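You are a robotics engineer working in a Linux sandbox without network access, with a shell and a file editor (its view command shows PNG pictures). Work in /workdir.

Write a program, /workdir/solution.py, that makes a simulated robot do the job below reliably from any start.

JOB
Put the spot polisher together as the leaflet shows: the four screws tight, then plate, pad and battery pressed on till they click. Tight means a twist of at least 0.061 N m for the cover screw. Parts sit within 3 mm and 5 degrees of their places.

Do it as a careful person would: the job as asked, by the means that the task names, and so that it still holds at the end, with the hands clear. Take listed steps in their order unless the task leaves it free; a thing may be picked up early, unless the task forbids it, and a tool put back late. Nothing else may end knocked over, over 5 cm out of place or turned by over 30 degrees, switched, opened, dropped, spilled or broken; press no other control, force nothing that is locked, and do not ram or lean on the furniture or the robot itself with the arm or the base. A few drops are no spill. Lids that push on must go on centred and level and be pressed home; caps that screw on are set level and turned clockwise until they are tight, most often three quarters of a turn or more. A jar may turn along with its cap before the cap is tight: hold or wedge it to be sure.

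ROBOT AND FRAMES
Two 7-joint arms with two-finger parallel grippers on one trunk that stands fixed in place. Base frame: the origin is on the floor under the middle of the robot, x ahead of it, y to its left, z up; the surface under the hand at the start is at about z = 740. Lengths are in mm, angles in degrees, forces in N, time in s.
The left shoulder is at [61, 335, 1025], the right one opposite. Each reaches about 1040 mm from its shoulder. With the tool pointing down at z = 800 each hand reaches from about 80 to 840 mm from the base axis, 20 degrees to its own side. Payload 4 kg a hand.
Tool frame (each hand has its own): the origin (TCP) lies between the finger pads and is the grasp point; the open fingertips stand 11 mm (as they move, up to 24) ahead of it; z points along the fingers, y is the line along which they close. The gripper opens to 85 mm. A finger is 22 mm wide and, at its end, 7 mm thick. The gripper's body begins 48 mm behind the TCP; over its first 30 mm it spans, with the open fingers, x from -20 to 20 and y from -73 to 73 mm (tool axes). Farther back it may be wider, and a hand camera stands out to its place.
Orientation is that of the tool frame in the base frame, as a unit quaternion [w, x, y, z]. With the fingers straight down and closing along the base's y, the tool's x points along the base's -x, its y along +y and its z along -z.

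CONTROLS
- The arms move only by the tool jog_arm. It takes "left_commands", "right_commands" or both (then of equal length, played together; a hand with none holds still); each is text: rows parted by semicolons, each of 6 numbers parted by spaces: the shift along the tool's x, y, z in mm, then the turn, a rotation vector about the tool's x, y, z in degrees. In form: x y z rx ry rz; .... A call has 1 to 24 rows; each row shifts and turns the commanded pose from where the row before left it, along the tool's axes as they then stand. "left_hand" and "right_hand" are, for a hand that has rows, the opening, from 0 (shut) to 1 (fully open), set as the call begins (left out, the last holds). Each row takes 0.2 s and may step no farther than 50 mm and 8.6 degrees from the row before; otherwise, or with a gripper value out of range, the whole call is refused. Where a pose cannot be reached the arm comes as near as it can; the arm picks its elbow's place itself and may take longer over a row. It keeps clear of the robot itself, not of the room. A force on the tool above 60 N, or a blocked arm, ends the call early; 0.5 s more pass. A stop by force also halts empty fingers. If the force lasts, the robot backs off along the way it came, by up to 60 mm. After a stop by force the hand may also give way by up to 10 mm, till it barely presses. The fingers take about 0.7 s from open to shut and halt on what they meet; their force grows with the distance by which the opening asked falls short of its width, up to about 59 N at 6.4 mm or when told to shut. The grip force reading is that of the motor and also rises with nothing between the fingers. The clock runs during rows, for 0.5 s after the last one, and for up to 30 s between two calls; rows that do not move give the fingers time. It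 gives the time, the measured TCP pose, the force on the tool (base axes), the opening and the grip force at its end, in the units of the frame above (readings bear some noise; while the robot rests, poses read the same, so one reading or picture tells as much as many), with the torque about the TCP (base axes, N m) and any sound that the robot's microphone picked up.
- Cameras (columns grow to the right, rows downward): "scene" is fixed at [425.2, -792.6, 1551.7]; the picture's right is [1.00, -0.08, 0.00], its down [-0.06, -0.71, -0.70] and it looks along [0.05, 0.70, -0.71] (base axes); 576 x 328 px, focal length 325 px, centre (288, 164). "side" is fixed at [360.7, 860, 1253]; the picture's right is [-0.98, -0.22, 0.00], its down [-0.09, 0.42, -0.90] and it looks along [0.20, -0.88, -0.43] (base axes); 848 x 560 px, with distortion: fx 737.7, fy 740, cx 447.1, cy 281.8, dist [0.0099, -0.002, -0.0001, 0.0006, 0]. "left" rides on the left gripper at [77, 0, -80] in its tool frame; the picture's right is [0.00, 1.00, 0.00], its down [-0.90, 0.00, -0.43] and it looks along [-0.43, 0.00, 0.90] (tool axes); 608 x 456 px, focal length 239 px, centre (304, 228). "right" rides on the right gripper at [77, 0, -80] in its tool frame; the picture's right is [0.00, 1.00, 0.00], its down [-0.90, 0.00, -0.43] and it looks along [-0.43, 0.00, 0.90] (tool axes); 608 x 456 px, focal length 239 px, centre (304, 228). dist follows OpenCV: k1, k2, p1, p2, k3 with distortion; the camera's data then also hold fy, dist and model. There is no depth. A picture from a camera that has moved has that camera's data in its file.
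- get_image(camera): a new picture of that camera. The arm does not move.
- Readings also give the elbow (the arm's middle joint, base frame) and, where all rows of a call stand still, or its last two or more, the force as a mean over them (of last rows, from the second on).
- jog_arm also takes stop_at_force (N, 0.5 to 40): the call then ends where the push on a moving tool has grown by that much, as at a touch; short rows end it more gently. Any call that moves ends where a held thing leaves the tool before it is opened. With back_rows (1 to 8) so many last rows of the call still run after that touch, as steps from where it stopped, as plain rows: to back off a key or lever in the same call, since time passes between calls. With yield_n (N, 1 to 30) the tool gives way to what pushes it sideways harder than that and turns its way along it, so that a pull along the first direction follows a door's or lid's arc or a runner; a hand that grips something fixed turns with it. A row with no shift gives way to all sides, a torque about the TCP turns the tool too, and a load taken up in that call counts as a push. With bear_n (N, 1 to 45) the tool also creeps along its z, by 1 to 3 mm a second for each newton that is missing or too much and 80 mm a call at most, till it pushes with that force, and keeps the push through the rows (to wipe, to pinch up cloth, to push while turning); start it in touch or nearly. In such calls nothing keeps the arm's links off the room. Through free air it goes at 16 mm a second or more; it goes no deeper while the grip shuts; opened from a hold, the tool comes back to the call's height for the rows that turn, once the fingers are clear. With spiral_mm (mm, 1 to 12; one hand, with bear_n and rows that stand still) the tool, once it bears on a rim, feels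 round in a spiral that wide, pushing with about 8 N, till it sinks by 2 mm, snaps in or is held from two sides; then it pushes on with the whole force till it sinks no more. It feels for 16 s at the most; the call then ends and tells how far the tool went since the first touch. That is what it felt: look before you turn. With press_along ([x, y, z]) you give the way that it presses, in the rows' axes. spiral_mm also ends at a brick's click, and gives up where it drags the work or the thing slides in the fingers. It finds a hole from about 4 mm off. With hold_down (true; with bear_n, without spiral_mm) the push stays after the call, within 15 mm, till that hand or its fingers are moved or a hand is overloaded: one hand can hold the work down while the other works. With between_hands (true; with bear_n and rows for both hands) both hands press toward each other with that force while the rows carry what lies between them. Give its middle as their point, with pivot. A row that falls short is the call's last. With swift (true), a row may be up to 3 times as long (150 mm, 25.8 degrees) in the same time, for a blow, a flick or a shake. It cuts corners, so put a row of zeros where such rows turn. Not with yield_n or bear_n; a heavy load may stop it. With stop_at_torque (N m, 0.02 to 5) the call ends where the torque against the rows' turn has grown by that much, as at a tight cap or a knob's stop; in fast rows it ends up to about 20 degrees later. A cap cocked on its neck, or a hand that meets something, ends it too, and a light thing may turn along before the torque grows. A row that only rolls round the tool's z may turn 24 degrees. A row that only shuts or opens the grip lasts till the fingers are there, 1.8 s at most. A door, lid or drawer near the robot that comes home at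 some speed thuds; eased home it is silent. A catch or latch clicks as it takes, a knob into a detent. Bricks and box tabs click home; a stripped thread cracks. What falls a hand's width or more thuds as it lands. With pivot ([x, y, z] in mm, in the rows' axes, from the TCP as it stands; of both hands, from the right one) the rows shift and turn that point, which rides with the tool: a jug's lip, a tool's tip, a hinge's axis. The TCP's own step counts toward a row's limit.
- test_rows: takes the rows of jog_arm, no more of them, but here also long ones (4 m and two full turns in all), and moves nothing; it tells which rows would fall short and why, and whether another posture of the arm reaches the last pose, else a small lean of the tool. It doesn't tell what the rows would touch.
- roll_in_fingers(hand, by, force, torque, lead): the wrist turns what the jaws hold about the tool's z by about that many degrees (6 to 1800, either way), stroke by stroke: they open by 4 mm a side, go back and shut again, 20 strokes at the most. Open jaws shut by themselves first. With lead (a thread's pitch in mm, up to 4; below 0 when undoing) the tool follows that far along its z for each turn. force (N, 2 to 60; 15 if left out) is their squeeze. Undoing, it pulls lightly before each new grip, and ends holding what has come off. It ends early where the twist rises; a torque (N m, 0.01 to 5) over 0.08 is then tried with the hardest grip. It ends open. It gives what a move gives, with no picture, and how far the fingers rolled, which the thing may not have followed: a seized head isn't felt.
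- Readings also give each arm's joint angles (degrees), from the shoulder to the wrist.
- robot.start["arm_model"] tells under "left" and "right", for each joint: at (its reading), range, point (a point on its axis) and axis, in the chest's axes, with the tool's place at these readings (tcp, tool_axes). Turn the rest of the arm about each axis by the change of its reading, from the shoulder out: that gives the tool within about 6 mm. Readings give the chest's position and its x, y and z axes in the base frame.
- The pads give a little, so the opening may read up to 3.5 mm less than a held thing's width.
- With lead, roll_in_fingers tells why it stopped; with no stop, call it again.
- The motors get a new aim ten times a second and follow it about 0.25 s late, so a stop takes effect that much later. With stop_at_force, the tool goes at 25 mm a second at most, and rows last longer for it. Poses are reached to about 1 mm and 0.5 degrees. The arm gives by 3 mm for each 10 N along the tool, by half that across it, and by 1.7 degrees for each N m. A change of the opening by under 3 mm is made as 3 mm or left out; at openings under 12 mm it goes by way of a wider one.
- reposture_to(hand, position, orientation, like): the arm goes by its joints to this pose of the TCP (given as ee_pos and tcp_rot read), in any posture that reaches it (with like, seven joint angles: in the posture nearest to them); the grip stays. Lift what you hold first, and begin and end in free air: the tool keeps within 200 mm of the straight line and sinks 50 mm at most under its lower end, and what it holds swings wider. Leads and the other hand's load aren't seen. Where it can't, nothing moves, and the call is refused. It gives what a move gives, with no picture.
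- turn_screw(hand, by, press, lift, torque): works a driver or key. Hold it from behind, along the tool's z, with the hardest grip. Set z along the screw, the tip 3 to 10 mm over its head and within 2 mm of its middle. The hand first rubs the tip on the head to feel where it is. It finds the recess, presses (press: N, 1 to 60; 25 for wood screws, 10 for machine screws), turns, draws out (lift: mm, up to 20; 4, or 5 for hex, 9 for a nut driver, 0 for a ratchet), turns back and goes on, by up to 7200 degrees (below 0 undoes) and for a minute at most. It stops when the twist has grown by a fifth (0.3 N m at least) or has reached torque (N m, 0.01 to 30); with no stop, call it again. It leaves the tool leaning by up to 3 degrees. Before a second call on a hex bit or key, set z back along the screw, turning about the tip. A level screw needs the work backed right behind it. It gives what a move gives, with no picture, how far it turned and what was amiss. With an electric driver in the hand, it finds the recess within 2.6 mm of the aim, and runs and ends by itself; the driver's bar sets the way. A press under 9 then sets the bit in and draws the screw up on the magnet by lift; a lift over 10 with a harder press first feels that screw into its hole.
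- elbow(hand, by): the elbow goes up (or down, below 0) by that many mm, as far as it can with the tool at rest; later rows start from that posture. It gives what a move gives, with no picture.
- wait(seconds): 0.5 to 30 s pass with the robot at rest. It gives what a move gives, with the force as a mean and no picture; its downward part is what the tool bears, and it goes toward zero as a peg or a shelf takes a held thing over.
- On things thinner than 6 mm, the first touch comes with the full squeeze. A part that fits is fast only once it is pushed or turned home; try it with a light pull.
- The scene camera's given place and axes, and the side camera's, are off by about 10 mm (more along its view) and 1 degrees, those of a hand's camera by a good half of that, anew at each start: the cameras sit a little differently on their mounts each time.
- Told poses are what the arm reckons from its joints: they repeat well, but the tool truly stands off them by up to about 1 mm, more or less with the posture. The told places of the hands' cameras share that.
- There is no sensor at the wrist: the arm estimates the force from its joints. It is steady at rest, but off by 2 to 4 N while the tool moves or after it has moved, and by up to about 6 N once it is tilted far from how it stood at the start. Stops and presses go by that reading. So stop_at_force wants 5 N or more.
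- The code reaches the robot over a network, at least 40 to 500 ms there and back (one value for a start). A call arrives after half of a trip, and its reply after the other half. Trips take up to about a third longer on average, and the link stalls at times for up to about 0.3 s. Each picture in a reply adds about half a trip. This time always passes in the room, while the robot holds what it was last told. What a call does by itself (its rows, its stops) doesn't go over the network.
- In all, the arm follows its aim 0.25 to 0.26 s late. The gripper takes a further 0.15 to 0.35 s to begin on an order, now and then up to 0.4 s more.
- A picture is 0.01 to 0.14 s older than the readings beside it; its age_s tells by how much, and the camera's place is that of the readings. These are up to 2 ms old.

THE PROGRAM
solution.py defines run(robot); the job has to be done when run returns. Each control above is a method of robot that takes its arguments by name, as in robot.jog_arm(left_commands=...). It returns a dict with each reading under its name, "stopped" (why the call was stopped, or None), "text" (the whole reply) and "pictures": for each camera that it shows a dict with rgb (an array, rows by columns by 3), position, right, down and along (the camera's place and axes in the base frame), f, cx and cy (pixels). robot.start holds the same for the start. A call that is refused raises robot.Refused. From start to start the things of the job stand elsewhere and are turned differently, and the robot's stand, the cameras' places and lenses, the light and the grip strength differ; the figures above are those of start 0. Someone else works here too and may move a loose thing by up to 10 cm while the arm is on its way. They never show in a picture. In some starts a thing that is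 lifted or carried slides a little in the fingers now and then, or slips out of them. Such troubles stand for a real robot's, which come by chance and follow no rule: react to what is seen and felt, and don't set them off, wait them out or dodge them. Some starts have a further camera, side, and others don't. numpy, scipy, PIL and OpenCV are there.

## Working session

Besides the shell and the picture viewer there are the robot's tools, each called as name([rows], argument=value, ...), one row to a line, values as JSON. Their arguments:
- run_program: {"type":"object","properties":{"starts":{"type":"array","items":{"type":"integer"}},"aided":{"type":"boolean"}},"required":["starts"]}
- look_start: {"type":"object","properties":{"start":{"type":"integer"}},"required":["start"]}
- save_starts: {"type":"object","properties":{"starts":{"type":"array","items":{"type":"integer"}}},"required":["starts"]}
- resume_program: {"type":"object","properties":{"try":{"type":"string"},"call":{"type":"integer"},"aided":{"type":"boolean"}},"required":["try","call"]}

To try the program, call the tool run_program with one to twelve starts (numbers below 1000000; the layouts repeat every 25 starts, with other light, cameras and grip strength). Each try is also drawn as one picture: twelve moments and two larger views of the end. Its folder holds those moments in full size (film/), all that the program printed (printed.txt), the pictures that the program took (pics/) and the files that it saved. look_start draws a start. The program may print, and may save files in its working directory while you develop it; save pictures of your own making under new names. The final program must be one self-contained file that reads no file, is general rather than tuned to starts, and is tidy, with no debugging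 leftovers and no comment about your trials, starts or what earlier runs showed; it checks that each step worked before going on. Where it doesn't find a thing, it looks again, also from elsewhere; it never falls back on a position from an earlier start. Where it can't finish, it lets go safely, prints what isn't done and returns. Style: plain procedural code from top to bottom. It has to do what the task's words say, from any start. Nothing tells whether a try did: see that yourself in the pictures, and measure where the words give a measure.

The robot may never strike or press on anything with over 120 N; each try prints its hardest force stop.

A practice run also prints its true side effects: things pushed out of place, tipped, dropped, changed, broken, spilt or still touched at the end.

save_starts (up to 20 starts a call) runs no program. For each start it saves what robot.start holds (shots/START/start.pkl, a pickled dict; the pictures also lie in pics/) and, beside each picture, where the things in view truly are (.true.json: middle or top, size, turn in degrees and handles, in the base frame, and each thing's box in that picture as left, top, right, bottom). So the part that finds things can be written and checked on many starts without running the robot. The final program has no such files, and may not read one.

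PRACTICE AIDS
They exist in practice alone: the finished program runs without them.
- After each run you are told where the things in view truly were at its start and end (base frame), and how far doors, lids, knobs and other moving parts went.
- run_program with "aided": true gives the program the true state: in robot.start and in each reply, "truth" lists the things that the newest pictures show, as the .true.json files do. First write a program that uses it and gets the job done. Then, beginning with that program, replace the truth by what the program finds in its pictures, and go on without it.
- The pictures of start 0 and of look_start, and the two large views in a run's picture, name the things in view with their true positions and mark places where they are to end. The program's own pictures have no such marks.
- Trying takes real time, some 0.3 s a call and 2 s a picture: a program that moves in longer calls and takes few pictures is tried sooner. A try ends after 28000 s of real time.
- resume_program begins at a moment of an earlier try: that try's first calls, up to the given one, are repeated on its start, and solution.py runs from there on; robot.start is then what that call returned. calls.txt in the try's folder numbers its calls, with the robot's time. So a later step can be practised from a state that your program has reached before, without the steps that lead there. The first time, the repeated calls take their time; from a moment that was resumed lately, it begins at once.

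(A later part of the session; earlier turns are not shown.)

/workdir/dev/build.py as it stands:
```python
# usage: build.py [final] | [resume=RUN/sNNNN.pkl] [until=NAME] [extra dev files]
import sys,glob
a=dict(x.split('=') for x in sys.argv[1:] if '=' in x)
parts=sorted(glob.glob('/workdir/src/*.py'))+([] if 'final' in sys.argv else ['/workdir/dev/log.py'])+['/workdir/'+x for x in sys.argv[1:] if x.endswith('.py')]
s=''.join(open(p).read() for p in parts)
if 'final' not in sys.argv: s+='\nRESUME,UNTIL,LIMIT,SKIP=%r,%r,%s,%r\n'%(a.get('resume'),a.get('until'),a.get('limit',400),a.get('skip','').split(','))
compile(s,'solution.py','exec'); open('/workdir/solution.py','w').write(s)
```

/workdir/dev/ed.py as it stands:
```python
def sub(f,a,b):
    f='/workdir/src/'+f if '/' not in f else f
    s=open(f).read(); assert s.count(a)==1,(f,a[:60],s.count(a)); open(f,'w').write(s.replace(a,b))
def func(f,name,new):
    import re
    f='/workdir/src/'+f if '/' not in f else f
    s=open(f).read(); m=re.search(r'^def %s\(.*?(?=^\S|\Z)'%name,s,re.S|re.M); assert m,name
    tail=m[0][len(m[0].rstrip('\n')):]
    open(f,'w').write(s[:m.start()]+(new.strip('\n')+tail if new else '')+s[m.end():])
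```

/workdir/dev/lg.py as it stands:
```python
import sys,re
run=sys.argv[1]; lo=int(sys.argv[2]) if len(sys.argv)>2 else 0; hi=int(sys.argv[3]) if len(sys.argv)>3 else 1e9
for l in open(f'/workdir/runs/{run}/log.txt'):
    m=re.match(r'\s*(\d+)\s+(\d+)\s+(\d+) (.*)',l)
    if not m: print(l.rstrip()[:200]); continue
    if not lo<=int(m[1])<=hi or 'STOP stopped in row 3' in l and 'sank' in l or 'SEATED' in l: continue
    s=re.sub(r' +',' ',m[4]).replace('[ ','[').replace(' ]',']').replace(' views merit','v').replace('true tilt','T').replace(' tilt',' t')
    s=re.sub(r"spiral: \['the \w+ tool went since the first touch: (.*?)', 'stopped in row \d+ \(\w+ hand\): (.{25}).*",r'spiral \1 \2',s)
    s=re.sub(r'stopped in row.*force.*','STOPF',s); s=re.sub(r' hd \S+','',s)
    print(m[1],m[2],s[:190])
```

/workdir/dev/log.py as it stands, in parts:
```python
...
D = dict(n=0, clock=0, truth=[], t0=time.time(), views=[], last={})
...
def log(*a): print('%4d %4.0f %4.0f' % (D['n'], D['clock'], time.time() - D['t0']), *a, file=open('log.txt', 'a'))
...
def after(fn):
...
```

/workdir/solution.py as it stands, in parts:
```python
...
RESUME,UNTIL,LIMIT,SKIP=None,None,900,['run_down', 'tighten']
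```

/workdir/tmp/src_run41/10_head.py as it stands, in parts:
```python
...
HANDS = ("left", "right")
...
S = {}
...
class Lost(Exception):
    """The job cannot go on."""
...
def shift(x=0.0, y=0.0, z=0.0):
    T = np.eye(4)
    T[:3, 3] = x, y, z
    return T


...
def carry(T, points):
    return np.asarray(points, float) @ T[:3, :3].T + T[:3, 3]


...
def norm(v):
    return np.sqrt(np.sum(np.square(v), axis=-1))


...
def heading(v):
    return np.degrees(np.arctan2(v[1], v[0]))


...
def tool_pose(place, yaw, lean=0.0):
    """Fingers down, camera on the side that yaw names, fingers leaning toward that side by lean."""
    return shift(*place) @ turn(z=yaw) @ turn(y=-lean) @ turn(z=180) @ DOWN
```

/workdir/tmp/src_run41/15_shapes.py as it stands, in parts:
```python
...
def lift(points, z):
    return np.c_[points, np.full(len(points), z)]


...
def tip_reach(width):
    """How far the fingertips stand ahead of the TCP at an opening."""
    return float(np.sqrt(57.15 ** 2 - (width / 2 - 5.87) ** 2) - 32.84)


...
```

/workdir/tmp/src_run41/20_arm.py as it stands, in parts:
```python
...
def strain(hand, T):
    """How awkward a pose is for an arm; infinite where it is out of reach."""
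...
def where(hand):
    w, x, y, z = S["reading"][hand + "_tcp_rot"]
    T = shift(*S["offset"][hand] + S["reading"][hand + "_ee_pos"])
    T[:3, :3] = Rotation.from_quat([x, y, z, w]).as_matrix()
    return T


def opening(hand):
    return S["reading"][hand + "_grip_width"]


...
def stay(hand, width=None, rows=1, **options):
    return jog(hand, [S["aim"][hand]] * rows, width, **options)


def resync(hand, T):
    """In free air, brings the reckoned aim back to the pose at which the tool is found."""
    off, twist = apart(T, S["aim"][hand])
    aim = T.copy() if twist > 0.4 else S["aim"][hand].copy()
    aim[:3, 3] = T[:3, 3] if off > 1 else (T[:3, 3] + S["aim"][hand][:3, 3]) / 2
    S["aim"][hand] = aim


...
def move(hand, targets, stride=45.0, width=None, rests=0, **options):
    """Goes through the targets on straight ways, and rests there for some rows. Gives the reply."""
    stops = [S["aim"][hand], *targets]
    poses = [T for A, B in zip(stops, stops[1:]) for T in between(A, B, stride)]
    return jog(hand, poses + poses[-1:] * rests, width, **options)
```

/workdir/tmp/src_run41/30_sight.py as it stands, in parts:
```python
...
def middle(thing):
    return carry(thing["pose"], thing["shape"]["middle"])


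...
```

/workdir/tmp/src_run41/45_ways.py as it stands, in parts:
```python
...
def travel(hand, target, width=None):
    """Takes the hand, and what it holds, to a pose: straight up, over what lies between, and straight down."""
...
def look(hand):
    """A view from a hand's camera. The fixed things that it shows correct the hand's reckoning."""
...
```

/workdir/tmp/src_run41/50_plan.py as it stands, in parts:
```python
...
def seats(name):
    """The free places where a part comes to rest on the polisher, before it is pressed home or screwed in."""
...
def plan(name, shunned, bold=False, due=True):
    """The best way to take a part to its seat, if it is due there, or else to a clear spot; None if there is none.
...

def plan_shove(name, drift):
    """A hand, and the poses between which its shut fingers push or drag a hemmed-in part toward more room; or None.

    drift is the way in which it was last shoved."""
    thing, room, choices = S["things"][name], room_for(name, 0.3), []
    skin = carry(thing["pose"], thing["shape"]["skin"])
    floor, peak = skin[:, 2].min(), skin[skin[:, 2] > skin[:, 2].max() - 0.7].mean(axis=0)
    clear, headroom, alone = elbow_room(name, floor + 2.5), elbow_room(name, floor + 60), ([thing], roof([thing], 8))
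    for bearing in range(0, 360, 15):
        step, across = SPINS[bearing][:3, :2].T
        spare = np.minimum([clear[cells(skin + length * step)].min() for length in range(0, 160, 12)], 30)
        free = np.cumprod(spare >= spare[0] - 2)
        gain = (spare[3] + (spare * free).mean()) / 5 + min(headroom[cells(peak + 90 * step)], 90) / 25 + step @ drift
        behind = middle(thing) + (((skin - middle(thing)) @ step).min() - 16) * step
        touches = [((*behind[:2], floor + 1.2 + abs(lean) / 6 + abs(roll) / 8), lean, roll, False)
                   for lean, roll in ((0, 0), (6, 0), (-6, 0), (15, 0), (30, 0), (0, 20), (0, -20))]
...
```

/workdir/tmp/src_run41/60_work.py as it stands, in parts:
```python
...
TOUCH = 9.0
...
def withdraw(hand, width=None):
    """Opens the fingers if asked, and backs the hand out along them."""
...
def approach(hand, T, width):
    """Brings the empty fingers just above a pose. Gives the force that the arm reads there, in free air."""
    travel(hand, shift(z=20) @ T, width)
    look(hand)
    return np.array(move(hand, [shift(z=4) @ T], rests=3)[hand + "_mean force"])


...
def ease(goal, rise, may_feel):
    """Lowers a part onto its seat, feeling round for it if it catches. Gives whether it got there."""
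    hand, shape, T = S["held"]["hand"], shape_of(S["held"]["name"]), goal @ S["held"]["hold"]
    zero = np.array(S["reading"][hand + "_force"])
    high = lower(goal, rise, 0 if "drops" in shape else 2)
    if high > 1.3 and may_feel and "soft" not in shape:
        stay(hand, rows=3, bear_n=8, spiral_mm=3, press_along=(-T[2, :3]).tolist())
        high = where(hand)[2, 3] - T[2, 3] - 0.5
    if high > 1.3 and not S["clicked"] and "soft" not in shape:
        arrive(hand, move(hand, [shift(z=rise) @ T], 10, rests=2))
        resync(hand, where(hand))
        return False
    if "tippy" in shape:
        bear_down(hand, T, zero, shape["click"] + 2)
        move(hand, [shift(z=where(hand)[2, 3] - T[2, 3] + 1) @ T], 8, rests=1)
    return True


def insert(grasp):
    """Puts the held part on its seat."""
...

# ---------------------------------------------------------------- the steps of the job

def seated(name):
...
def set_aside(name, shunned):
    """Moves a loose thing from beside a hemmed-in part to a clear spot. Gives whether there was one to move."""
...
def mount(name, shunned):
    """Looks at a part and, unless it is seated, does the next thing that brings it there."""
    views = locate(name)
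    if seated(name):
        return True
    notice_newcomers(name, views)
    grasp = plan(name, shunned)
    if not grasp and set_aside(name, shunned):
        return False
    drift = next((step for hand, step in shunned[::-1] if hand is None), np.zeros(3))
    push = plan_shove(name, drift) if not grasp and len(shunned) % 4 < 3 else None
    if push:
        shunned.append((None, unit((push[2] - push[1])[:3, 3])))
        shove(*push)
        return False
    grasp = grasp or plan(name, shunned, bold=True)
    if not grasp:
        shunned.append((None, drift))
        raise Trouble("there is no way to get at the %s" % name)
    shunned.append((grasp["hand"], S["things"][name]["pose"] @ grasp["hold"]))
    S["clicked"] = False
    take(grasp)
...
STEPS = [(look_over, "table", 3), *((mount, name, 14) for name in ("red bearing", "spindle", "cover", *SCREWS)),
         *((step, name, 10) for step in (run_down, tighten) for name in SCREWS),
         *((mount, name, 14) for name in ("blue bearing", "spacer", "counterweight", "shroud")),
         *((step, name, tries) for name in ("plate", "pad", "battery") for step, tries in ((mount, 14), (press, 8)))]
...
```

```bash
cd /workdir && cat > tmp/e.py <<'E'
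import sys; sys.path.insert(0,'dev')
from ed import *
sub('src/60_work.py','''        high = where(hand)[2, 3] - T[2, 3] - 0.5
''','''        high = where(hand)[2, 3] - T[2, 3] - 0.5
        if high < -1 and "drops" in shape:
            move(hand, [shift(z=-high) @ where(hand)], rests=1)
''')
sub('src/60_work.py','''# ---------------------------------------------------------------- the steps of the job
''','''def coax(name):
    """Works a part that has fallen into the gear recess onto its seat, with the shut fingertips bearing on its top."""
    thing, seat = S["things"][name], seats(name)[0][:2, 3]
    top, drag = summit(thing), seat - middle(thing)[:2] - 12 * thing["pose"][:2, 2]
    ends = [lift([seat + off / max(1, norm(off) / 9)], top[2] + tip_reach(0))[0] for off in top[:2] - seat + [0 * drag, drag]]
    choices = [(hand, tool_pose(ends[0], heading(drag) + side)) for hand in HANDS for side in (90, -90)]
    hand, T = min(choices, key=lambda choice: strain(*choice))
    approach(hand, T, 0)
    move(hand, [shift(z=-2) @ T], 1.5, rests=1, stop_at_force=TOUCH)
    move(hand, [shift(*ends[1] - ends[0]) @ S["aim"][hand]], 0.8, rests=3, bear_n=6)
    stay(hand, rows=3, bear_n=15, spiral_mm=3)
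    S["aim"][hand] = where(hand)
    withdraw(hand)


# ---------------------------------------------------------------- the steps of the job
''')
sub('src/60_work.py','''    grasp = plan(name, shunned)
    if not grasp and set_aside(name, shunned):
''','''    grasp = plan(name, shunned)
    sunken = name == "red bearing" and norm((middle(S["things"][name]) - seats(name)[0][:3, 3])[:2]) < 17
    if not grasp and sunken and len(shunned) % 4 < 3:
        shunned.append((None, np.zeros(3)))
        coax(name)
        return False
    if not grasp and set_aside(name, shunned):
''')
sub('src/50_plan.py','''    floor, peak = skin[:, 2].min(), skin[skin[:, 2] > skin[:, 2].max() - 0.7].mean(axis=0)
''','''    floor, peak = skin[:, 2].min(), summit(thing)
''')
sub('src/50_plan.py','''def plan_shove(name, drift):
''','''def summit(thing):
    skin = carry(thing["pose"], thing["shape"]["skin"])
    return skin[skin[:, 2] > skin[:, 2].max() - 0.7].mean(axis=0)


def plan_shove(name, drift):
''')
E
python3 tmp/e.py
cat > tmp/x_recess.py <<'E'

@after('coax')
def _(r, name): log('  coaxed')
def spill(name, notes):
    if notes: return True
    notes.append(1)
    D['k'] = D.get('k', 0) + 1
    rng = np.random.default_rng(D['k'] + SEED)
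    thing = S["things"][name]; seat = seats(name)[0]
    hand = 'left' if seat[1, 3] > 0 else 'right'
    T = tool_pose(seat[:3, 3] + (0, 0, 7.5 + tip_reach(19) + 2), 0)
    travel(hand, shift(z=35) @ T, 25); look(hand)
    move(hand, [T], 10, rests=2, stop_at_force=TOUCH); stay(hand, 0)
    log('  pulled', opening(hand))
    move(hand, [shift(z=30) @ T], 8)
    a = rng.uniform(0, 6.28); d = rng.uniform(6, 13); lean = rng.choice([0, 0, 25, 40])
    G = tool_pose(seat[:3, 3] + (d * np.cos(a), d * np.sin(a), 34 + rng.uniform(0, 20)), rng.uniform(-30, 30), lean) @ shift(z=-tip_reach(19))
    move(hand, [shift(z=25) @ G, G], 20, rests=2); stay(hand, 40)
    move(hand, [shift(z=50) @ G], 20); resync(hand, where(hand))
    thing['pose'] = shift(d * np.cos(a), d * np.sin(a), 7) @ seat; thing.pop('placed', None)
    log('  SPILLED d %.1f lean %d' % (d, lean))
    return True
_begin2 = begin
def begin(robot):
    _begin2(robot)
    first = [s for s in STEPS if s[1] in ('table', 'red bearing')]
    STEPS[:] = first + [(spill, 'red bearing', 1), first[-1]] * 6
SEED = 0
E
grep -n "^def middle" -A3 src/*.py; python3 dev/build.py resume=042_start143/s0028.pkl limit=700 tmp/x_recess.py; grep -n "^8[3-6]" runs/042_start143/calls.txt | cut -c1-150
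```

```text
src/30_sight.py:155:def middle(thing):
src/30_sight.py-156-    return carry(thing["pose"], thing["shape"]["middle"])
src/30_sight.py-157-
src/30_sight.py-158-
83:83 248.7 s jog_arm
84:84 253.0 s jog_arm
85:85 254.2 s jog_arm
86:86 257.7 s jog_arm
```

```bash
cd /workdir && cat >> tmp/x_recess.py <<'E'
_begin3 = begin
def begin(robot):
    _begin3(robot)
    if RESUME: S['things']['red bearing']['pose'] = shift(z=7) @ seats('red bearing')[0]
E
python3 dev/build.py resume=042_start143/s0028.pkl limit=700 tmp/x_recess.py
```

```text
(no output)
```

resume_program(try="042_start143", call=84, aided=true)

```text
start 143: the program ran to its end; ended at 693 s after 198 calls; force stops 0; side effects: none; picture: runs/043_start143/film.png
truly, at the start (base frame, mm): small red bearing middle [771.0, 197.0, 746.0], turned -176.0 degrees; spindle gear middle [711.0, -75.0, 780.0], turned 105.0 degrees; gear cover middle [767.0, 123.0, 751.0], turned 15.0 degrees; large blue bearing middle [530.0, 435.0, 747.0], turned -31.0 degrees; spindle spacer middle [638.0, 312.0, 744.0], turned 39.0 degrees; brass counterweight middle [616.0, 207.0, 746.0], turned -47.0 degrees; head shroud middle [497.0, 115.0, 761.0], turned -167.0 degrees; cover screw middle [442.0, -216.0, 743.0], turned -175.0 degrees; cover screw middle [520.0, -236.0, 743.0], turned 99.0 degrees; cover screw middle [519.0, -162.0, 743.0], turned -157.0 degrees; cover screw middle [756.0, -141.0, 743.0], turned 141.0 degrees; backing plate middle [506.0, -96.0, 755.0], turned 139.0 degrees; spot pad middle [855.0, -307.0, 751.0], turned -17.0 degrees; slim battery pack middle [701.0, -322.0, 769.0], turned 90.0 degrees; tee hex key middle [655.0, -345.0, 797.0], turned -90.0 degrees
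truly, at the end (base frame, mm): small red bearing middle [630.0, 91.0, 788.0], turned -111.0 degrees; spindle gear middle [711.0, -75.0, 780.0], turned 105.0 degrees; gear cover middle [767.0, 123.0, 751.0], turned 15.0 degrees; large blue bearing middle [530.0, 435.0, 747.0], turned -31.0 degrees; spindle spacer middle [638.0, 312.0, 744.0], turned 39.0 degrees; brass counterweight middle [616.0, 207.0, 746.0], turned -47.0 degrees; head shroud middle [497.0, 115.0, 761.0], turned -167.0 degrees; cover screw middle [442.0, -216.0, 743.0], turned -175.0 degrees; cover screw middle [520.0, -236.0, 743.0], turned 99.0 degrees; cover screw middle [519.0, -162.0, 743.0], turned -157.0 degrees; cover screw middle [756.0, -141.0, 743.0], turned 141.0 degrees; backing plate middle [506.0, -96.0, 755.0], turned 139.0 degrees; spot pad middle [855.0, -307.0, 751.0], turned -17.0 degrees; slim battery pack middle [701.0, -322.0, 769.0], turned 90.0 degrees; tee hex key middle [655.0, -345.0, 797.0], turned -90.0 degrees
The spot polisher is assembled.
```

```bash
cd /workdir; python3 dev/lg.py 043_start143 | cut -c1-200 | head -90
```

```text
28 0 == mount red bearing
38 270  seen red bearing 3v 0.44 [629.6 89.2 792.5] t 77.8 yaw -144.8 | err [0.6 0.2 0.5] T 76 yaw -154.0 5s
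64 324 stock table 740.3 H [630.4 90. 740.3] missing ['red bearing'] 3s
71 341 stock table 740.3 H [630.4 90. 740.3] missing ['red bearing'] 1s
80 362 stock table 740.3 H [630.4 90. 740.3] missing ['red bearing'] 2s
88 379 stock table 740.3 H [630.4 90. 740.3] missing ['red bearing'] 2s
96 398 stock table 740.3 H [630.4 90. 740.3] missing [] 0.48 2s
105 414  seen red bearing 3v 0.50 [630. 89.3 792.8] t 75.6 yaw 24.0 | err [1. 0.3 0.8] T 76 yaw -154.0 3s
105 414  no plan
110 454  peck high 1.8 [629.9 92.2 825.] [0.4 -0.4] F [-1.8, 0.4, 2.3] w 0.0 
112 464  spiral [0.4, -3.2, -5.6] it sank and bears again, 
113 466  coaxed
122 481  seen red bearing 3v 0.55 [630.7 90.3 788.] t 2.1 yaw 27.5 | err [0.7 -0.7 0.] T 0 yaw -111.0 2s
122 481 == spill red bearing
127 493  pulled 0.0
131 500  SPILLED d 12.7 lean 0
131 500 == mount red bearing
139 514  seen red bearing 3v 0.61 [630.3 90.6 788.3] t 1.0 yaw 29.3 | err [0.3 -0.4 0.3] T 0 yaw -111.0 2s
139 514 == spill red bearing
144 526  pulled 0.0
148 533  SPILLED d 8.1 lean 0
148 533 == mount red bearing
156 547  seen red bearing 3v 0.61 [630.8 90.7 788.2] t 2.9 yaw -71.4 | err [0.8 -0.3 0.2] T 0 yaw -111.0 2s
156 547 == spill red bearing
161 558  pulled 0.0
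165 566  SPILLED d 7.7 lean 0
165 566 == mount red bearing
173 579  seen red bearing 3v 0.60 [630.5 90.8 788.2] t 3.1 yaw 123.3 | err [0.5 -0.2 0.2] T 0 yaw -111.0 2s
173 579 == spill red bearing
178 591  pulled 0.0
182 599  SPILLED d 9.6 lean 40
182 599 == mount red bearing
190 614  seen red bearing 3v 0.58 [630.3 90.1 788.8] t 0.1 yaw 111.6 | err [0.3 -0.9 0.8] T 0 yaw -111.0 2s
190 614 == spill red bearing
195 628  pulled 0.0
196 629  STOP stopped in row 3 (left hand): the held thing left the tool; the commanded pose is now the measured one
199 634  SPILLED d 11.7 lean 0
199 634 == mount red bearing
206 648  seen red bearing 3v 0.58 [630.4 90.8 788.1] t 3.3 yaw 119.2 | err [0.4 -0.2 0.1] T 0 yaw -111.0 2s
206 648 == spill red bearing
211 661  pulled 0.0
215 670  SPILLED d 8.4 lean 40
215 670 == mount red bearing
223 683  seen red bearing 3v 0.61 [630.2 90.9 788.3] t 2.5 yaw -2.9 | err [0.2 -0.1 0.3] T 0 yaw -111.0 2s
223 683 !! The spot polisher is assembled.
```

```bash
cd /workdir && python3 - <<'E'
import sys; sys.path.insert(0,'dev')
from ed import *
sub('tmp/x_recess.py','7.5 + tip_reach(19) + 2','7.5 + tip_reach(19) + 0.2')
sub('tmp/x_recess.py','@ T, 25); look','@ T, 21.5); look')
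sub('tmp/x_recess.py',"    move(hand, [shift(z=30) @ T], 8)\n","    move(hand, [shift(z=30) @ T], 8)\n    if opening(hand) < 10: raise Lost('no pull')\n")
sub('tmp/x_recess.py',"S['things']['red bearing']['pose'] = shift(z=7) @ seats('red bearing')[0]","S['things']['red bearing'].update(placed=True, pose=shift(z=7) @ seats('red bearing')[0])")
E
python3 dev/build.py resume=042_start143/s0028.pkl limit=700 tmp/x_recess.py
```

```text
(no output)
```

resume_program(try="042_start143", call=84, aided=true)

```text
start 143: the program ran to its end; ended at 445 s after 53 calls; force stops 0; side effects: none; picture: runs/044_start143/film.png
truly, at the start (base frame, mm): small red bearing middle [771.0, 197.0, 746.0], turned -176.0 degrees; spindle gear middle [711.0, -75.0, 780.0], turned 105.0 degrees; gear cover middle [767.0, 123.0, 751.0], turned 15.0 degrees; large blue bearing middle [530.0, 435.0, 747.0], turned -31.0 degrees; spindle spacer middle [638.0, 312.0, 744.0], turned 39.0 degrees; brass counterweight middle [616.0, 207.0, 746.0], turned -47.0 degrees; head shroud middle [497.0, 115.0, 761.0], turned -167.0 degrees; cover screw middle [442.0, -216.0, 743.0], turned -175.0 degrees; cover screw middle [520.0, -236.0, 743.0], turned 99.0 degrees; cover screw middle [519.0, -162.0, 743.0], turned -157.0 degrees; cover screw middle [756.0, -141.0, 743.0], turned 141.0 degrees; backing plate middle [506.0, -96.0, 755.0], turned 139.0 degrees; spot pad middle [855.0, -307.0, 751.0], turned -17.0 degrees; slim battery pack middle [701.0, -322.0, 769.0], turned 90.0 degrees; tee hex key middle [655.0, -345.0, 797.0], turned -90.0 degrees
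truly, at the end (base frame, mm): small red bearing middle [630.0, 90.0, 788.0], turned 35.0 degrees; spindle gear middle [711.0, -75.0, 780.0], turned 105.0 degrees; gear cover middle [767.0, 123.0, 751.0], turned 15.0 degrees; large blue bearing middle [530.0, 435.0, 747.0], turned -31.0 degrees; spindle spacer middle [638.0, 312.0, 744.0], turned 39.0 degrees; brass counterweight middle [616.0, 207.0, 746.0], turned -47.0 degrees; head shroud middle [497.0, 115.0, 761.0], turned -167.0 degrees; cover screw middle [442.0, -216.0, 743.0], turned -175.0 degrees; cover screw middle [520.0, -236.0, 743.0], turned 99.0 degrees; cover screw middle [519.0, -162.0, 743.0], turned -157.0 degrees; cover screw middle [756.0, -141.0, 743.0], turned 141.0 degrees; backing plate middle [506.0, -96.0, 755.0], turned 139.0 degrees; spot pad middle [855.0, -307.0, 751.0], turned -17.0 degrees; slim battery pack middle [701.0, -322.0, 769.0], turned 90.0 degrees; tee hex key middle [655.0, -345.0, 797.0], turned -90.0 degrees
Stopped: no pull. Not done: spill red bearing, mount red bearing, spill red bearing, mount red bearing, spill red bearing, mount red bearing, spill red bearing, mount red bearing, spill red bearing, mount red bearing, spill red bearing, mount red bearing.
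```

```bash
cd /workdir; python3 dev/lg.py 044_start143 | cut -c1-200 | head -120
```

```text
28 0 == mount red bearing
38 270  seen red bearing 3v 0.64 [639. 100.7 795.2] t 4.2 yaw -124.1 | err [1. -0.3 0.2] T 0 yaw 36.0 3s
38 270  no plan
43 310  peck high 1.9 [635.3 97.6 823.5] [0.1 0.1] F [-2.0, 0.7, 1.4] w 0.0 
45 327  spiral [-1.4, -5.4, -5.8] it sank and bears again, 
46 329  coaxed
55 344  seen red bearing 3v 0.52 [630.7 90.3 792.9] t 71.7 yaw -95.9 | err [0.7 0.3 0.9] T 72 yaw 4.0 4s
55 344  no plan
60 384  peck high 1.7 [629.6 88.1 825.4] [-0.3 -0.] F [-0.7, 0.3, 3.2] w 0.0 
62 405  spiral: ['the left tool went since the first touch: [-1.0, -1.0, -7.4]']
63 407  coaxed
72 422  seen red bearing 3v 0.59 [630.7 89.8 788.] t 3.3 yaw -11.7 | err [0.7 -0.2 -0.] T 0 yaw 35.0 2s
72 422 == spill red bearing
77 436  pulled 0.0
78 437  STOP stopped in row 3 (left hand): the held thing left the tool; the commanded pose is now the measured one
78 437 !! Stopped: no pull. Not done: spill red bearing, mount red bearing, spill red bearing, mount red bearing, spill red bearing, mount red bearing, spill red bearing, mount red bearing, spill r
```

```bash
cd /workdir
python3 dev/build.py limit=1500 skip=run_down,tighten
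```

```text
(no output)
```

run_program(starts=[151,128,155,156,146,172,149,166], aided=true)

```text
start 151: the program ran to its end; ended at 1205 s after 522 calls; force stops 0; side effects: none; picture: runs/045_start151/film.png
truly, at the start (base frame, mm): small red bearing middle [717.0, 317.0, 746.0], turned 36.0 degrees; spindle gear middle [509.0, -341.0, 780.0], turned 142.0 degrees; gear cover middle [685.0, 204.0, 751.0], turned 32.0 degrees; large blue bearing middle [559.0, 210.0, 747.0], turned 30.0 degrees; spindle spacer middle [759.0, 70.0, 744.0], turned 55.0 degrees; brass counterweight middle [532.0, 350.0, 746.0], turned -146.0 degrees; head shroud middle [617.0, 337.0, 761.0], turned 40.0 degrees; cover screw middle [461.0, -109.0, 743.0], turned -138.0 degrees; cover screw middle [492.0, -8.0, 743.0], turned 149.0 degrees; cover screw middle [679.0, -384.0, 743.0], turned -94.0 degrees; cover screw middle [505.0, -103.0, 743.0], turned -144.0 degrees; backing plate middle [472.0, 92.0, 755.0], turned -112.0 degrees; spot pad middle [737.0, -60.0, 751.0], turned 104.0 degrees; slim battery pack middle [783.0, -291.0, 770.0], turned -15.0 degrees; tee hex key middle [605.0, -345.0, 797.0], turned -90.0 degrees
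truly, at the end (base frame, mm): small red bearing middle [580.0, 90.0, 788.0], turned 21.0 degrees; spindle gear middle [580.0, 90.0, 825.0], turned 6.0 degrees; gear cover middle [580.0, 90.0, 814.0], turned 90.0 degrees; large blue bearing middle [580.0, 90.0, 825.0], turned -23.0 degrees; spindle spacer middle [580.0, 90.0, 837.0], turned 39.0 degrees; brass counterweight middle [580.0, 85.0, 847.0], turned -90.0 degrees; head shroud middle [580.0, 90.0, 830.0], turned 49.0 degrees; cover screw middle [553.0, 117.0, 807.0], turned 126.0 degrees; cover screw middle [607.0, 117.0, 807.0], turned 81.0 degrees; cover screw middle [607.0, 63.0, 807.0], turned -79.0 degrees; cover screw middle [553.0, 63.0, 807.0], turned -139.0 degrees; backing plate middle [580.0, 90.0, 869.0], turned 8.0 degrees; spot pad middle [580.0, 90.0, 889.0], turned 134.0 degrees; slim battery pack middle [580.0, -130.0, 809.0], turned 90.0 degrees; tee hex key middle [605.0, -345.0, 797.0], turned -90.0 degrees
the fingers did not close on the battery as they should; trying again
The spot polisher is assembled.

start 128: the program ran to its end; ended at 1379 s after 613 calls; force stops 0; side effects: none; picture: runs/045_start128/film.png
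truly, at the start (base frame, mm): small red bearing middle [374.0, 248.0, 746.0], turned -11.0 degrees; spindle gear middle [509.0, -260.0, 780.0], turned -145.0 degrees; gear cover middle [678.0, 352.0, 751.0], turned -155.0 degrees; large blue bearing middle [645.0, 140.0, 747.0], turned -42.0 degrees; spindle spacer middle [446.0, 129.0, 744.0], turned -162.0 degrees; brass counterweight middle [755.0, 68.0, 746.0], turned 69.0 degrees; head shroud middle [474.0, 218.0, 761.0], turned -139.0 degrees; cover screw middle [776.0, -262.0, 743.0], turned 91.0 degrees; cover screw middle [606.0, -258.0, 743.0], turned 63.0 degrees; cover screw middle [662.0, -245.0, 743.0], turned -11.0 degrees; cover screw middle [421.0, -141.0, 743.0], turned -152.0 degrees; backing plate middle [768.0, -82.0, 755.0], turned 39.0 degrees; spot pad middle [475.0, -44.0, 751.0], turned 173.0 degrees; slim battery pack middle [489.0, -419.0, 769.0], turned 25.0 degrees; tee hex key middle [605.0, -395.0, 797.0], turned -90.0 degrees
truly, at the end (base frame, mm): small red bearing middle [580.0, 40.0, 788.0], turned -96.0 degrees; spindle gear middle [580.0, 40.0, 825.0], turned -46.0 degrees; gear cover middle [580.0, 40.0, 814.0], turned 180.0 degrees; large blue bearing middle [580.0, 40.0, 825.0], turned -51.0 degrees; spindle spacer middle [580.0, 40.0, 837.0], turned 33.0 degrees; brass counterweight middle [580.0, 35.0, 847.0], turned -90.0 degrees; head shroud middle [580.0, 40.0, 830.0], turned 163.0 degrees; cover screw middle [607.0, 13.0, 807.0], turned -61.0 degrees; cover screw middle [607.0, 67.0, 807.0], turned 18.0 degrees; cover screw middle [553.0, 13.0, 807.0], turned -50.0 degrees; cover screw middle [553.0, 67.0, 807.0], turned 133.0 degrees; backing plate middle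 [580.0, 40.0, 869.0], turned 32.0 degrees; spot pad middle [580.0, 40.0, 889.0], turned -111.0 degrees; slim battery pack middle [580.0, -180.0, 809.0], turned -90.0 degrees; tee hex key middle [605.0, -395.0, 797.0], turned -90.0 degrees
The spot polisher is assembled.

start 155: the program ran to its end; ended at 2172 s after 941 calls; force stops 0; side effects: none; picture: runs/045_start155/film.png
truly, at the start (base frame, mm): small red bearing middle [522.0, 374.0, 746.0], turned 161.0 degrees; spindle gear middle [453.0, -355.0, 755.0], turned -72.0 degrees; gear cover middle [534.0, 220.0, 751.0], turned 18.0 degrees; large blue bearing middle [690.0, -42.0, 747.0], turned 18.0 degrees; spindle spacer middle [771.0, -38.0, 744.0], turned -20.0 degrees; brass counterweight middle [432.0, 0.0, 746.0], turned 9.0 degrees; head shroud middle [718.0, 138.0, 761.0], turned -141.0 degrees; cover screw middle [387.0, -184.0, 743.0], turned 155.0 degrees; cover screw middle [799.0, -304.0, 743.0], turned -51.0 degrees; cover screw middle [411.0, -66.0, 743.0], turned -104.0 degrees; backing plate middle [642.0, -257.0, 755.0], turned 130.0 degrees; spot pad middle [709.0, 325.0, 751.0], turned -5.0 degrees; slim battery pack middle [756.0, -408.0, 769.0], turned -151.0 degrees; tee hex key middle [605.0, -345.0, 797.0], turned -90.0 degrees
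truly, at the end (base frame, mm): small red bearing middle [580.0, 90.0, 788.0], turned 115.0 degrees; spindle gear middle [580.0, 90.0, 825.0], turned 29.0 degrees; gear cover middle [580.0, 90.0, 814.0], turned 0.0 degrees; large blue bearing middle [690.0, -42.0, 747.0], turned 18.0 degrees; spindle spacer middle [771.0, -38.0, 744.0], turned -20.0 degrees; brass counterweight middle [432.0, 0.0, 746.0], turned 9.0 degrees; head shroud middle [718.0, 138.0, 761.0], turned -141.0 degrees; cover screw middle [553.0, 117.0, 807.0], turned 164.0 degrees; cover screw middle [607.0, 63.0, 807.0], turned -85.0 degrees; cover screw middle [607.0, 117.0, 807.0], turned 77.0 degrees; backing plate middle [441.0, 192.0, 755.0], turned 10.0 degrees; spot pad middle [709.0, 325.0, 751.0], turned -5.0 degrees; slim battery pack middle [756.0, -408.0, 769.0], turned -151.0 degrees; tee hex key middle [605.0, -345.0, 797.0], turned -90.0 degrees
the fingers did not close on the screw 4 as they should; trying again
Stopped: dev timeout. Not done: mount screw 4, mount blue bearing, mount spacer, mount counterweight, mount shroud, mount plate, press plate, mount pad, press pad, mount battery, press battery.

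start 156: the program ran to its end; ended at 1634 s after 647 calls; force stops 0; side effects: none; picture: runs/045_start156/film.png
truly, at the start (base frame, mm): small red bearing middle [470.0, 331.0, 746.0], turned -142.0 degrees; spindle gear middle [799.0, -333.0, 780.0], turned -105.0 degrees; gear cover middle [807.0, 315.0, 751.0], turned 34.0 degrees; large blue bearing middle [523.0, 102.0, 747.0], turned -84.0 degrees; spindle spacer middle [819.0, 7.0, 744.0], turned -173.0 degrees; brass counterweight middle [504.0, 179.0, 746.0], turned -48.0 degrees; head shroud middle [372.0, 177.0, 761.0], turned 112.0 degrees; cover screw middle [531.0, -307.0, 743.0], turned -107.0 degrees; cover screw middle [499.0, -304.0, 743.0], turned 103.0 degrees; cover screw middle [476.0, -392.0, 743.0], turned 164.0 degrees; cover screw middle [778.0, 24.0, 743.0], turned 8.0 degrees; backing plate middle [466.0, -2.0, 755.0], turned 86.0 degrees; spot pad middle [718.0, 207.0, 751.0], turned -138.0 degrees; slim battery pack middle [822.0, -75.0, 769.0], turned -4.0 degrees; tee hex key middle [655.0, -295.0, 797.0], turned -90.0 degrees
truly, at the end (base frame, mm): small red bearing middle [630.0, 140.0, 788.0], turned -47.0 degrees; spindle gear middle [631.0, 140.0, 825.0], turned -65.0 degrees; gear cover middle [630.0, 139.0, 814.0], turned 0.0 degrees; large blue bearing middle [630.0, 140.0, 825.0], turned -29.0 degrees; spindle spacer middle [631.0, 140.0, 836.0], turned -163.0 degrees; brass counterweight middle [630.0, 135.0, 847.0], turned -89.0 degrees; head shroud middle [630.0, 139.0, 830.0], turned 161.0 degrees; cover screw middle [657.0, 167.0, 807.0], turned -111.0 degrees; cover screw middle [603.0, 113.0, 807.0], turned -59.0 degrees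; cover screw middle [657.0, 113.0, 807.0], turned -68.0 degrees; cover screw middle [603.0, 167.0, 807.0], turned 131.0 degrees; backing plate middle [631.0, 140.0, 869.0], turned -120.0 degrees; spot pad middle [631.0, 140.0, 889.0], turned 158.0 degrees; slim battery pack middle [630.0, -80.0, 809.0], turned 90.0 degrees; tee hex key middle [655.0, -295.0, 797.0], turned -90.0 degrees
the left arm was stopped: stopped in row 5 (left hand): the held thing left the tool; the commanded pose is now the measured one; trying again
The spot polisher is assembled.

start 146: the program ran to its end; ended at 1574 s after 613 calls; force stops 0; side effects: none; picture: runs/045_start146/film.png
truly, at the start (base frame, mm): small red bearing middle [507.0, -71.0, 746.0], turned -82.0 degrees; spindle gear middle [808.0, -272.0, 780.0], turned -93.0 degrees; gear cover middle [666.0, 205.0, 751.0], turned 179.0 degrees; large blue bearing middle [775.0, -35.0, 747.0], turned -144.0 degrees; spindle spacer middle [698.0, 11.0, 744.0], turned -85.0 degrees; brass counterweight middle [386.0, 141.0, 746.0], turned -44.0 degrees; head shroud middle [688.0, 89.0, 761.0], turned -76.0 degrees; cover screw middle [658.0, -32.0, 743.0], turned -174.0 degrees; cover screw middle [484.0, -298.0, 743.0], turned 115.0 degrees; cover screw middle [457.0, -160.0, 743.0], turned -142.0 degrees; cover screw middle [553.0, -258.0, 743.0], turned 42.0 degrees; backing plate middle [711.0, 342.0, 755.0], turned -139.0 degrees; spot pad middle [685.0, -105.0, 751.0], turned -175.0 degrees; slim battery pack middle [599.0, -250.0, 769.0], turned 91.0 degrees; tee hex key middle [605.0, -395.0, 797.0], turned -90.0 degrees
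truly, at the end (base frame, mm): small red bearing middle [580.0, 39.0, 788.0], turned 28.0 degrees; spindle gear middle [581.0, 39.0, 825.0], turned -35.0 degrees; gear cover middle [580.0, 39.0, 814.0], turned 0.0 degrees; large blue bearing middle [580.0, 40.0, 825.0], turned -169.0 degrees; spindle spacer middle [581.0, 40.0, 837.0], turned -15.0 degrees; brass counterweight middle [580.0, 35.0, 847.0], turned -90.0 degrees; head shroud middle [580.0, 40.0, 830.0], turned 157.0 degrees; cover screw middle [553.0, 13.0, 807.0], turned -66.0 degrees; cover screw middle [607.0, 13.0, 807.0], turned -63.0 degrees; cover screw middle [553.0, 67.0, 807.0], turned 126.0 degrees; cover screw middle [607.0, 67.0, 807.0], turned 34.0 degrees; backing plate middle [581.0, 39.0, 869.0], turned -33.0 degrees; spot pad middle [581.0, 39.0, 889.0], turned -143.0 degrees; slim battery pack middle [580.0, -180.0, 809.0], turned -90.0 degrees; tee hex key middle [605.0, -395.0, 797.0], turned -90.0 degrees
The spot polisher is assembled.

start 172: the program ran to its end; ended at 1692 s after 688 calls; force stops 0; side effects: none; picture: runs/045_start172/film.png
truly, at the start (base frame, mm): small red bearing middle [759.0, 133.0, 746.0], turned 58.0 degrees; spindle gear middle [796.0, 12.0, 780.0], turned -54.0 degrees; gear cover middle [676.0, 131.0, 751.0], turned -160.0 degrees; large blue bearing middle [476.0, 16.0, 747.0], turned -90.0 degrees; spindle spacer middle [805.0, -202.0, 744.0], turned 175.0 degrees; brass counterweight middle [529.0, 204.0, 746.0], turned 64.0 degrees; head shroud middle [599.0, 296.0, 761.0], turned 54.0 degrees; cover screw middle [737.0, -14.0, 743.0], turned -2.0 degrees; cover screw middle [810.0, -272.0, 743.0], turned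 18.0 degrees; cover screw middle [706.0, -341.0, 754.0], turned -151.0 degrees; cover screw middle [760.0, -185.0, 743.0], turned 17.0 degrees; backing plate middle [695.0, -82.0, 755.0], turned 149.0 degrees; spot pad middle [456.0, -139.0, 751.0], turned -8.0 degrees; slim battery pack middle [580.0, -495.0, 769.0], turned -78.0 degrees; tee hex key middle [605.0, -395.0, 797.0], turned -90.0 degrees
truly, at the end (base frame, mm): small red bearing middle [581.0, 40.0, 788.0], turned 101.0 degrees; spindle gear middle [580.0, 40.0, 825.0], turned -23.0 degrees; gear cover middle [580.0, 40.0, 814.0], turned 90.0 degrees; large blue bearing middle [580.0, 40.0, 825.0], turned -102.0 degrees; spindle spacer middle [580.0, 40.0, 837.0], turned -87.0 degrees; brass counterweight middle [580.0, 36.0, 847.0], turned -88.0 degrees; head shroud middle [580.0, 39.0, 830.0], turned -22.0 degrees; cover screw middle [553.0, 13.0, 807.0], turned -103.0 degrees; cover screw middle [553.0, 67.0, 807.0], turned -62.0 degrees; cover screw middle [607.0, 67.0, 807.0], turned 180.0 degrees; cover screw middle [607.0, 13.0, 807.0], turned 160.0 degrees; backing plate middle [580.0, 40.0, 869.0], turned 167.0 degrees; spot pad middle [580.0, 40.0, 889.0], turned -14.0 degrees; slim battery pack middle [580.0, -180.0, 809.0], turned -90.0 degrees; tee hex key middle [605.0, -395.0, 797.0], turned -90.0 degrees
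the cover slipped out; trying again
the screw 2 slipped out; trying again
the screw 2 is no longer where it was; trying again
The spot polisher is assembled.

start 149: the program ran to its end; ended at 1410 s after 658 calls; force stops 0; side effects: none; picture: runs/045_start149/film.png
truly, at the start (base frame, mm): small red bearing middle [685.0, -119.0, 746.0], turned -59.0 degrees; spindle gear middle [798.0, -279.0, 780.0], turned -57.0 degrees; gear cover middle [547.0, 249.0, 751.0], turned 164.0 degrees; large blue bearing middle [433.0, -29.0, 747.0], turned 153.0 degrees; spindle spacer middle [653.0, 173.0, 744.0], turned -106.0 degrees; brass counterweight middle [773.0, 163.0, 746.0], turned -84.0 degrees; head shroud middle [713.0, 77.0, 761.0], turned -1.0 degrees; cover screw middle [788.0, -368.0, 743.0], turned 174.0 degrees; cover screw middle [422.0, -124.0, 743.0], turned 82.0 degrees; cover screw middle [413.0, -159.0, 743.0], turned -126.0 degrees; cover screw middle [410.0, -333.0, 743.0], turned 169.0 degrees; backing plate middle [666.0, -43.0, 755.0], turned -38.0 degrees; spot pad middle [767.0, -125.0, 751.0], turned -13.0 degrees; slim battery pack middle [487.0, -347.0, 769.0], turned 122.0 degrees; tee hex key middle [605.0, -395.0, 797.0], turned -90.0 degrees
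truly, at the end (base frame, mm): small red bearing middle [580.0, 40.0, 788.0], turned -37.0 degrees; spindle gear middle [580.0, 40.0, 825.0], turned 27.0 degrees; gear cover middle [580.0, 40.0, 814.0], turned 180.0 degrees; large blue bearing middle [580.0, 40.0, 825.0], turned 165.0 degrees; spindle spacer middle [580.0, 40.0, 837.0], turned -165.0 degrees; brass counterweight middle [580.0, 36.0, 847.0], turned -90.0 degrees; head shroud middle [579.0, 40.0, 830.0], turned -53.0 degrees; cover screw middle [607.0, 67.0, 807.0], turned 8.0 degrees; cover screw middle [553.0, 13.0, 807.0], turned -41.0 degrees; cover screw middle [607.0, 13.0, 807.0], turned -44.0 degrees; cover screw middle [553.0, 67.0, 807.0], turned 169.0 degrees; backing plate middle [580.0, 40.0, 869.0], turned 110.0 degrees; spot pad middle [580.0, 40.0, 889.0], turned -30.0 degrees; slim battery pack middle [580.0, -180.0, 809.0], turned 90.0 degrees; tee hex key middle [605.0, -395.0, 797.0], turned -90.0 degrees
the screw 1 slipped out; trying again
the screw 3 slipped out; trying again
The spot polisher is assembled.

start 166: the program ran to its end; ended at 1148 s after 517 calls; force stops 0; side effects: none; picture: runs/045_start166/film.png
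truly, at the start (base frame, mm): small red bearing middle [619.0, 339.0, 746.0], turned 158.0 degrees; spindle gear middle [820.0, 29.0, 780.0], turned 50.0 degrees; gear cover middle [532.0, 421.0, 751.0], turned -86.0 degrees; large blue bearing middle [773.0, 352.0, 747.0], turned 124.0 degrees; spindle spacer middle [731.0, 330.0, 744.0], turned -2.0 degrees; brass counterweight middle [531.0, 220.0, 746.0], turned 177.0 degrees; head shroud middle [500.0, 131.0, 761.0], turned 130.0 degrees; cover screw middle [553.0, -345.0, 743.0], turned -59.0 degrees; cover screw middle [786.0, -80.0, 743.0], turned -50.0 degrees; cover screw middle [830.0, -52.0, 743.0], turned -96.0 degrees; cover screw middle [468.0, -109.0, 743.0], turned -62.0 degrees; backing plate middle [770.0, 221.0, 755.0], turned -131.0 degrees; spot pad middle [533.0, 19.0, 751.0], turned -59.0 degrees; slim battery pack middle [417.0, -177.0, 769.0], turned -132.0 degrees; tee hex key middle [655.0, -295.0, 797.0], turned -90.0 degrees
truly, at the end (base frame, mm): small red bearing middle [630.0, 140.0, 788.0], turned -21.0 degrees; spindle gear middle [630.0, 140.0, 825.0], turned 82.0 degrees; gear cover middle [630.0, 140.0, 814.0], turned 90.0 degrees; large blue bearing middle [630.0, 140.0, 825.0], turned 110.0 degrees; spindle spacer middle [630.0, 140.0, 837.0], turned -69.0 degrees; brass counterweight middle [630.0, 135.0, 847.0], turned -89.0 degrees; head shroud middle [630.0, 140.0, 830.0], turned -150.0 degrees; cover screw middle [603.0, 113.0, 807.0], turned -141.0 degrees; cover screw middle [603.0, 167.0, 807.0], turned -163.0 degrees; cover screw middle [657.0, 167.0, 807.0], turned 63.0 degrees; cover screw middle [657.0, 113.0, 807.0], turned -109.0 degrees; backing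 plate middle [630.0, 140.0, 869.0], turned -157.0 degrees; spot pad middle [630.0, 140.0, 889.0], turned -113.0 degrees; slim battery pack middle [630.0, -80.0, 809.0], turned -90.0 degrees; tee hex key middle [655.0, -295.0, 797.0], turned -90.0 degrees
The spot polisher is assembled.
```

```bash
cd /workdir; python3 dev/lg.py 045_start155 | awk '/== mount screw 3/{p=1} p' | cut -c1-200 | head -70
```

```text
197 514 == mount screw 3
206 536  seen screw 3 3v 0.60 [798.3 -305. 743.9] t 84.0 yaw -168.1 | err [-0.7 -1. 0.9] T 83 yaw -51.0 1s
206 536  plan screw 3 right STAGE w8 pitch-70 lean14 x-8.5 d3.0 o28/20 c12.4 [449.8 184.3 742.9] 21s
211 570  touch planned 1.0 found [0.1 -0.3 -0.6] F [0.8, -1.6, 2.6] offset [-0.1 0.1 0.8]
213 573  took merit 0.67 w 8.0 g 50.7 short [-0.2 -0. 1.] offset [-0.1 0.1 0.8]
216 584  lower from 12 high -0.9 [0.1 0.2] F [1.1, -0.8, 1.1] 
227 608  seen screw 3 3v 0.67 [437.5 192.4 743.5] t 84.0 yaw 146.8 | err [-1.5 1.4 0.5] T 83 yaw -98.0 4s
227 608  plan screw 3 right w8 pitch40 lean44 x8.5 d3.0 o28/20 c7.1 [607.2 62.4 802.] 1s
233 629  touch planned 0.6 found [0.4 -0.1 -0.7] F [2.5, -2.3, 1.7] offset [0.2 0.2 -0.5]
235 632  took merit 0.68 w 8.0 g 51.0 short [0.4 0. 0.5] offset [0.2 0.2 -0.5]
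237 638  hold slid [0. -0.1 0.] [-0. 0.2 -1.] w 8.0 g 50.6 offset [0.6 -0. 0.6] [607.7 62.4 830.3] t 0.7 yaw -59.3 | err [0.7 -0.6 1.3] T 2 yaw -76.0
239 642  peck high -0.1 [617. 45.5 833.4] [0.2 -0.3] F [-3.0, -1.5, 0.6] w 8.0 
239 642  pecked True
250 666  seen screw 3 3v 0.56 [607. 62.4 807.1] t 0.6 yaw -60.1 | err [0. -0.6 0.1] T 0 yaw -85.0 1s
250 666 == mount screw 4
259 686  seen screw 4 3v 0.29 [749.9 -327.9 744.4] t 84.0 yaw -17.0 | err [37.9 -39.9 -9.6] T 0 yaw 125.0 3s
285 739 stock table 740.0 H [580.3 89.4 740.] missing ['screw 4'] 9s
293 756 stock table 740.0 H [580.3 89.4 740.] missing [] 0.45 2s
302 772  seen screw 4 3v 0.29 [750.1 -324.6 744.4] t 84.0 yaw 94.9 | err [38.1 -36.6 -9.6] T 0 yaw 125.0 4s
304 778 stock table 740.0 H [580.3 89.4 740.] missing ['screw 4'] 1s
311 792 stock table 740.0 H [580.3 89.4 740.] missing ['screw 4'] 2s
319 811 stock table 740.0 H [580.3 89.4 740.] missing [] 0.47 2s
328 829  seen screw 4 3v 0.34 [635.3 122.5 744.4] t 84.0 yaw -82.8 | err [28.3 5.5 -62.6] T 0 yaw 77.0 2s
335 845 stock table 740.0 H [580.3 89.4 740.] missing ['screw 4'] 2s
343 862 stock table 740.0 H [580.3 89.4 740.] missing ['screw 4'] 1s
352 882 stock table 740.0 H [580.3 89.4 740.] missing ['screw 4'] 4s
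378 934 stock table 740.0 H [580.3 89.4 740.] missing ['screw 4'] 3s
404 986 stock table 740.0 H [580.3 89.4 740.] missing ['screw 4'] 3s
412 1002 stock table 740.0 H [580.3 89.4 740.] missing ['screw 4'] 2s
412 1002 stock table 740.0 H [580.3 89.4 740.] missing ['screw 4'] 0s
420 1017 stock table 740.0 H [580.3 89.4 740.] missing ['screw 4'] 1s
428 1036 stock table 740.0 H [580.3 89.4 740.] missing [] 0.46 2s
437 1053  seen screw 4 3v 0.35 [625.3 136.4 749.3] t 84.4 yaw 1.7 | err [18.3 19.4 -57.7] T 0 yaw 77.0 3s
444 1068 stock table 740.0 H [580.3 89.4 740.] missing ['screw 4'] 2s
452 1085 stock table 740.0 H [580.3 89.4 740.] missing ['screw 4'] 2s
461 1106 stock table 740.0 H [580.3 89.4 740.] missing ['screw 4'] 2s
487 1157 stock table 740.0 H [580.3 89.4 740.] missing ['screw 4'] 3s
513 1208 stock table 740.0 H [580.3 89.4 740.] missing [] 0.39 9s
521 1225  seen screw 4 3v 0.58 [711.6 -288.5 754.3] t 1.4 yaw -6.6 | err [104.6 -351.5 -52.7] T 0 yaw -85.0 2s
530 1241  seen screw 4 3v 0.52 [711.5 -288.5 754.5] t 2.3 yaw -138.0 | err [-0.5 -0.5 0.5] T 0 yaw 125.0 2s
530 1241  no plan
539 1286  seen plate 3v 0.72 [641.8 -257.5 755.9] t 0.0 yaw -14.4 | err [-0.2 -0.5 0.9] T 0 yaw 130.0 2s
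539 1286  plan plate right STAGE w50 pitch0 lean0 x0.0 d4.0 o70/62 c3.9 [440. 190. 740.5] 11s
545 1313  took merit 0.53 w 49.6 g 50.5 short [-0. 0. -0.] offset [-0.3 0. 0.6]
548 1324  lower from 12 high -0.0 [0.6 0.] F [0.8, 0.6, 4.9] 
559 1342  seen screw 4 3v 0.48 [711.6 -288.7 754.3] t 1.3 yaw -85.4 | err [-0.4 -0.7 0.3] T 0 yaw 125.0 2s
559 1342  no plan
559 1342  plan screw 4 right w8 pitch0 lean1 x0.0 d1.0 o28/20 c8.7 [553.2 62.5 800.] 7s
563 1382  touch planned 0.0 found [-0.1 0.2 0.4] F [1.6, -0.3, 0.7] offset [-0.4 0.1 0.3]
566 1387 !! the fingers did not close on the screw 4 as they should; trying again
575 1402  seen screw 4 3v 0.41 [715.8 -285.7 754.4] t 1.8 yaw -142.8 | err [1.8 1.3 -0.6] T 12 yaw 125.0 3s
601 1455 stock table 740.0 H [580.3 89.4 740.] missing [] 0.45 5s
609 1472  seen screw 4 3v 0.31 [751.5 -225.4 744.9] t 113.1 yaw -10.1 | err [144.5 -288.4 -62.1] T 0 yaw -85.0 3s
618 1490 stock table 740.0 H [580.3 89.4 740.] missing ['screw 4'] 2s
627 1505 stock table 740.0 H [580.3 89.4 740.] missing ['screw 4'] 2s
635 1520 stock table 740.0 H [580.3 89.4 740.] missing ['screw 4'] 2s
643 1540 stock table 740.0 H [580.3 89.4 740.] missing ['screw 4'] 2s
650 1554 stock table 740.0 H [580.3 89.4 740.] missing ['screw 4'] 2s
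658 1569 stock table 740.0 H [580.3 89.4 740.] missing ['screw 4'] 1s
667 1590 stock table 740.0 H [580.3 89.4 740.] missing ['screw 4'] 2s
693 1641 stock table 740.0 H [580.3 89.4 740.] missing ['screw 4'] 4s
719 1693 stock table 740.0 H [580.3 89.4 740.] missing ['screw 4'] 3s
727 1710 stock table 740.0 H [580.3 89.4 740.] missing [] 0.50 2s
736 1726  seen screw 4 3v 0.40 [749.1 -292.7 744.4] t 84.0 yaw -170.9 | err [35.1 -5.7 -10.6] T 12 yaw 125.0 3s
744 1742 stock table 740.0 H [580.3 89.4 740.] missing ['screw 4'] 1s
751 1756 stock table 740.0 H [580.3 89.4 740.] missing ['screw 4'] 1s
760 1777 stock table 740.0 H [580.3 89.4 740.] missing ['screw 4'] 2s
767 1790 stock table 740.0 H [580.3 89.4 740.] missing ['screw 4'] 2s
775 1806 stock table 740.0 H [580.3 89.4 740.] missing ['screw 4'] 1s
784 1826 stock table 740.0 H [580.3 89.4 740.] missing ['screw 4'] 2s
```

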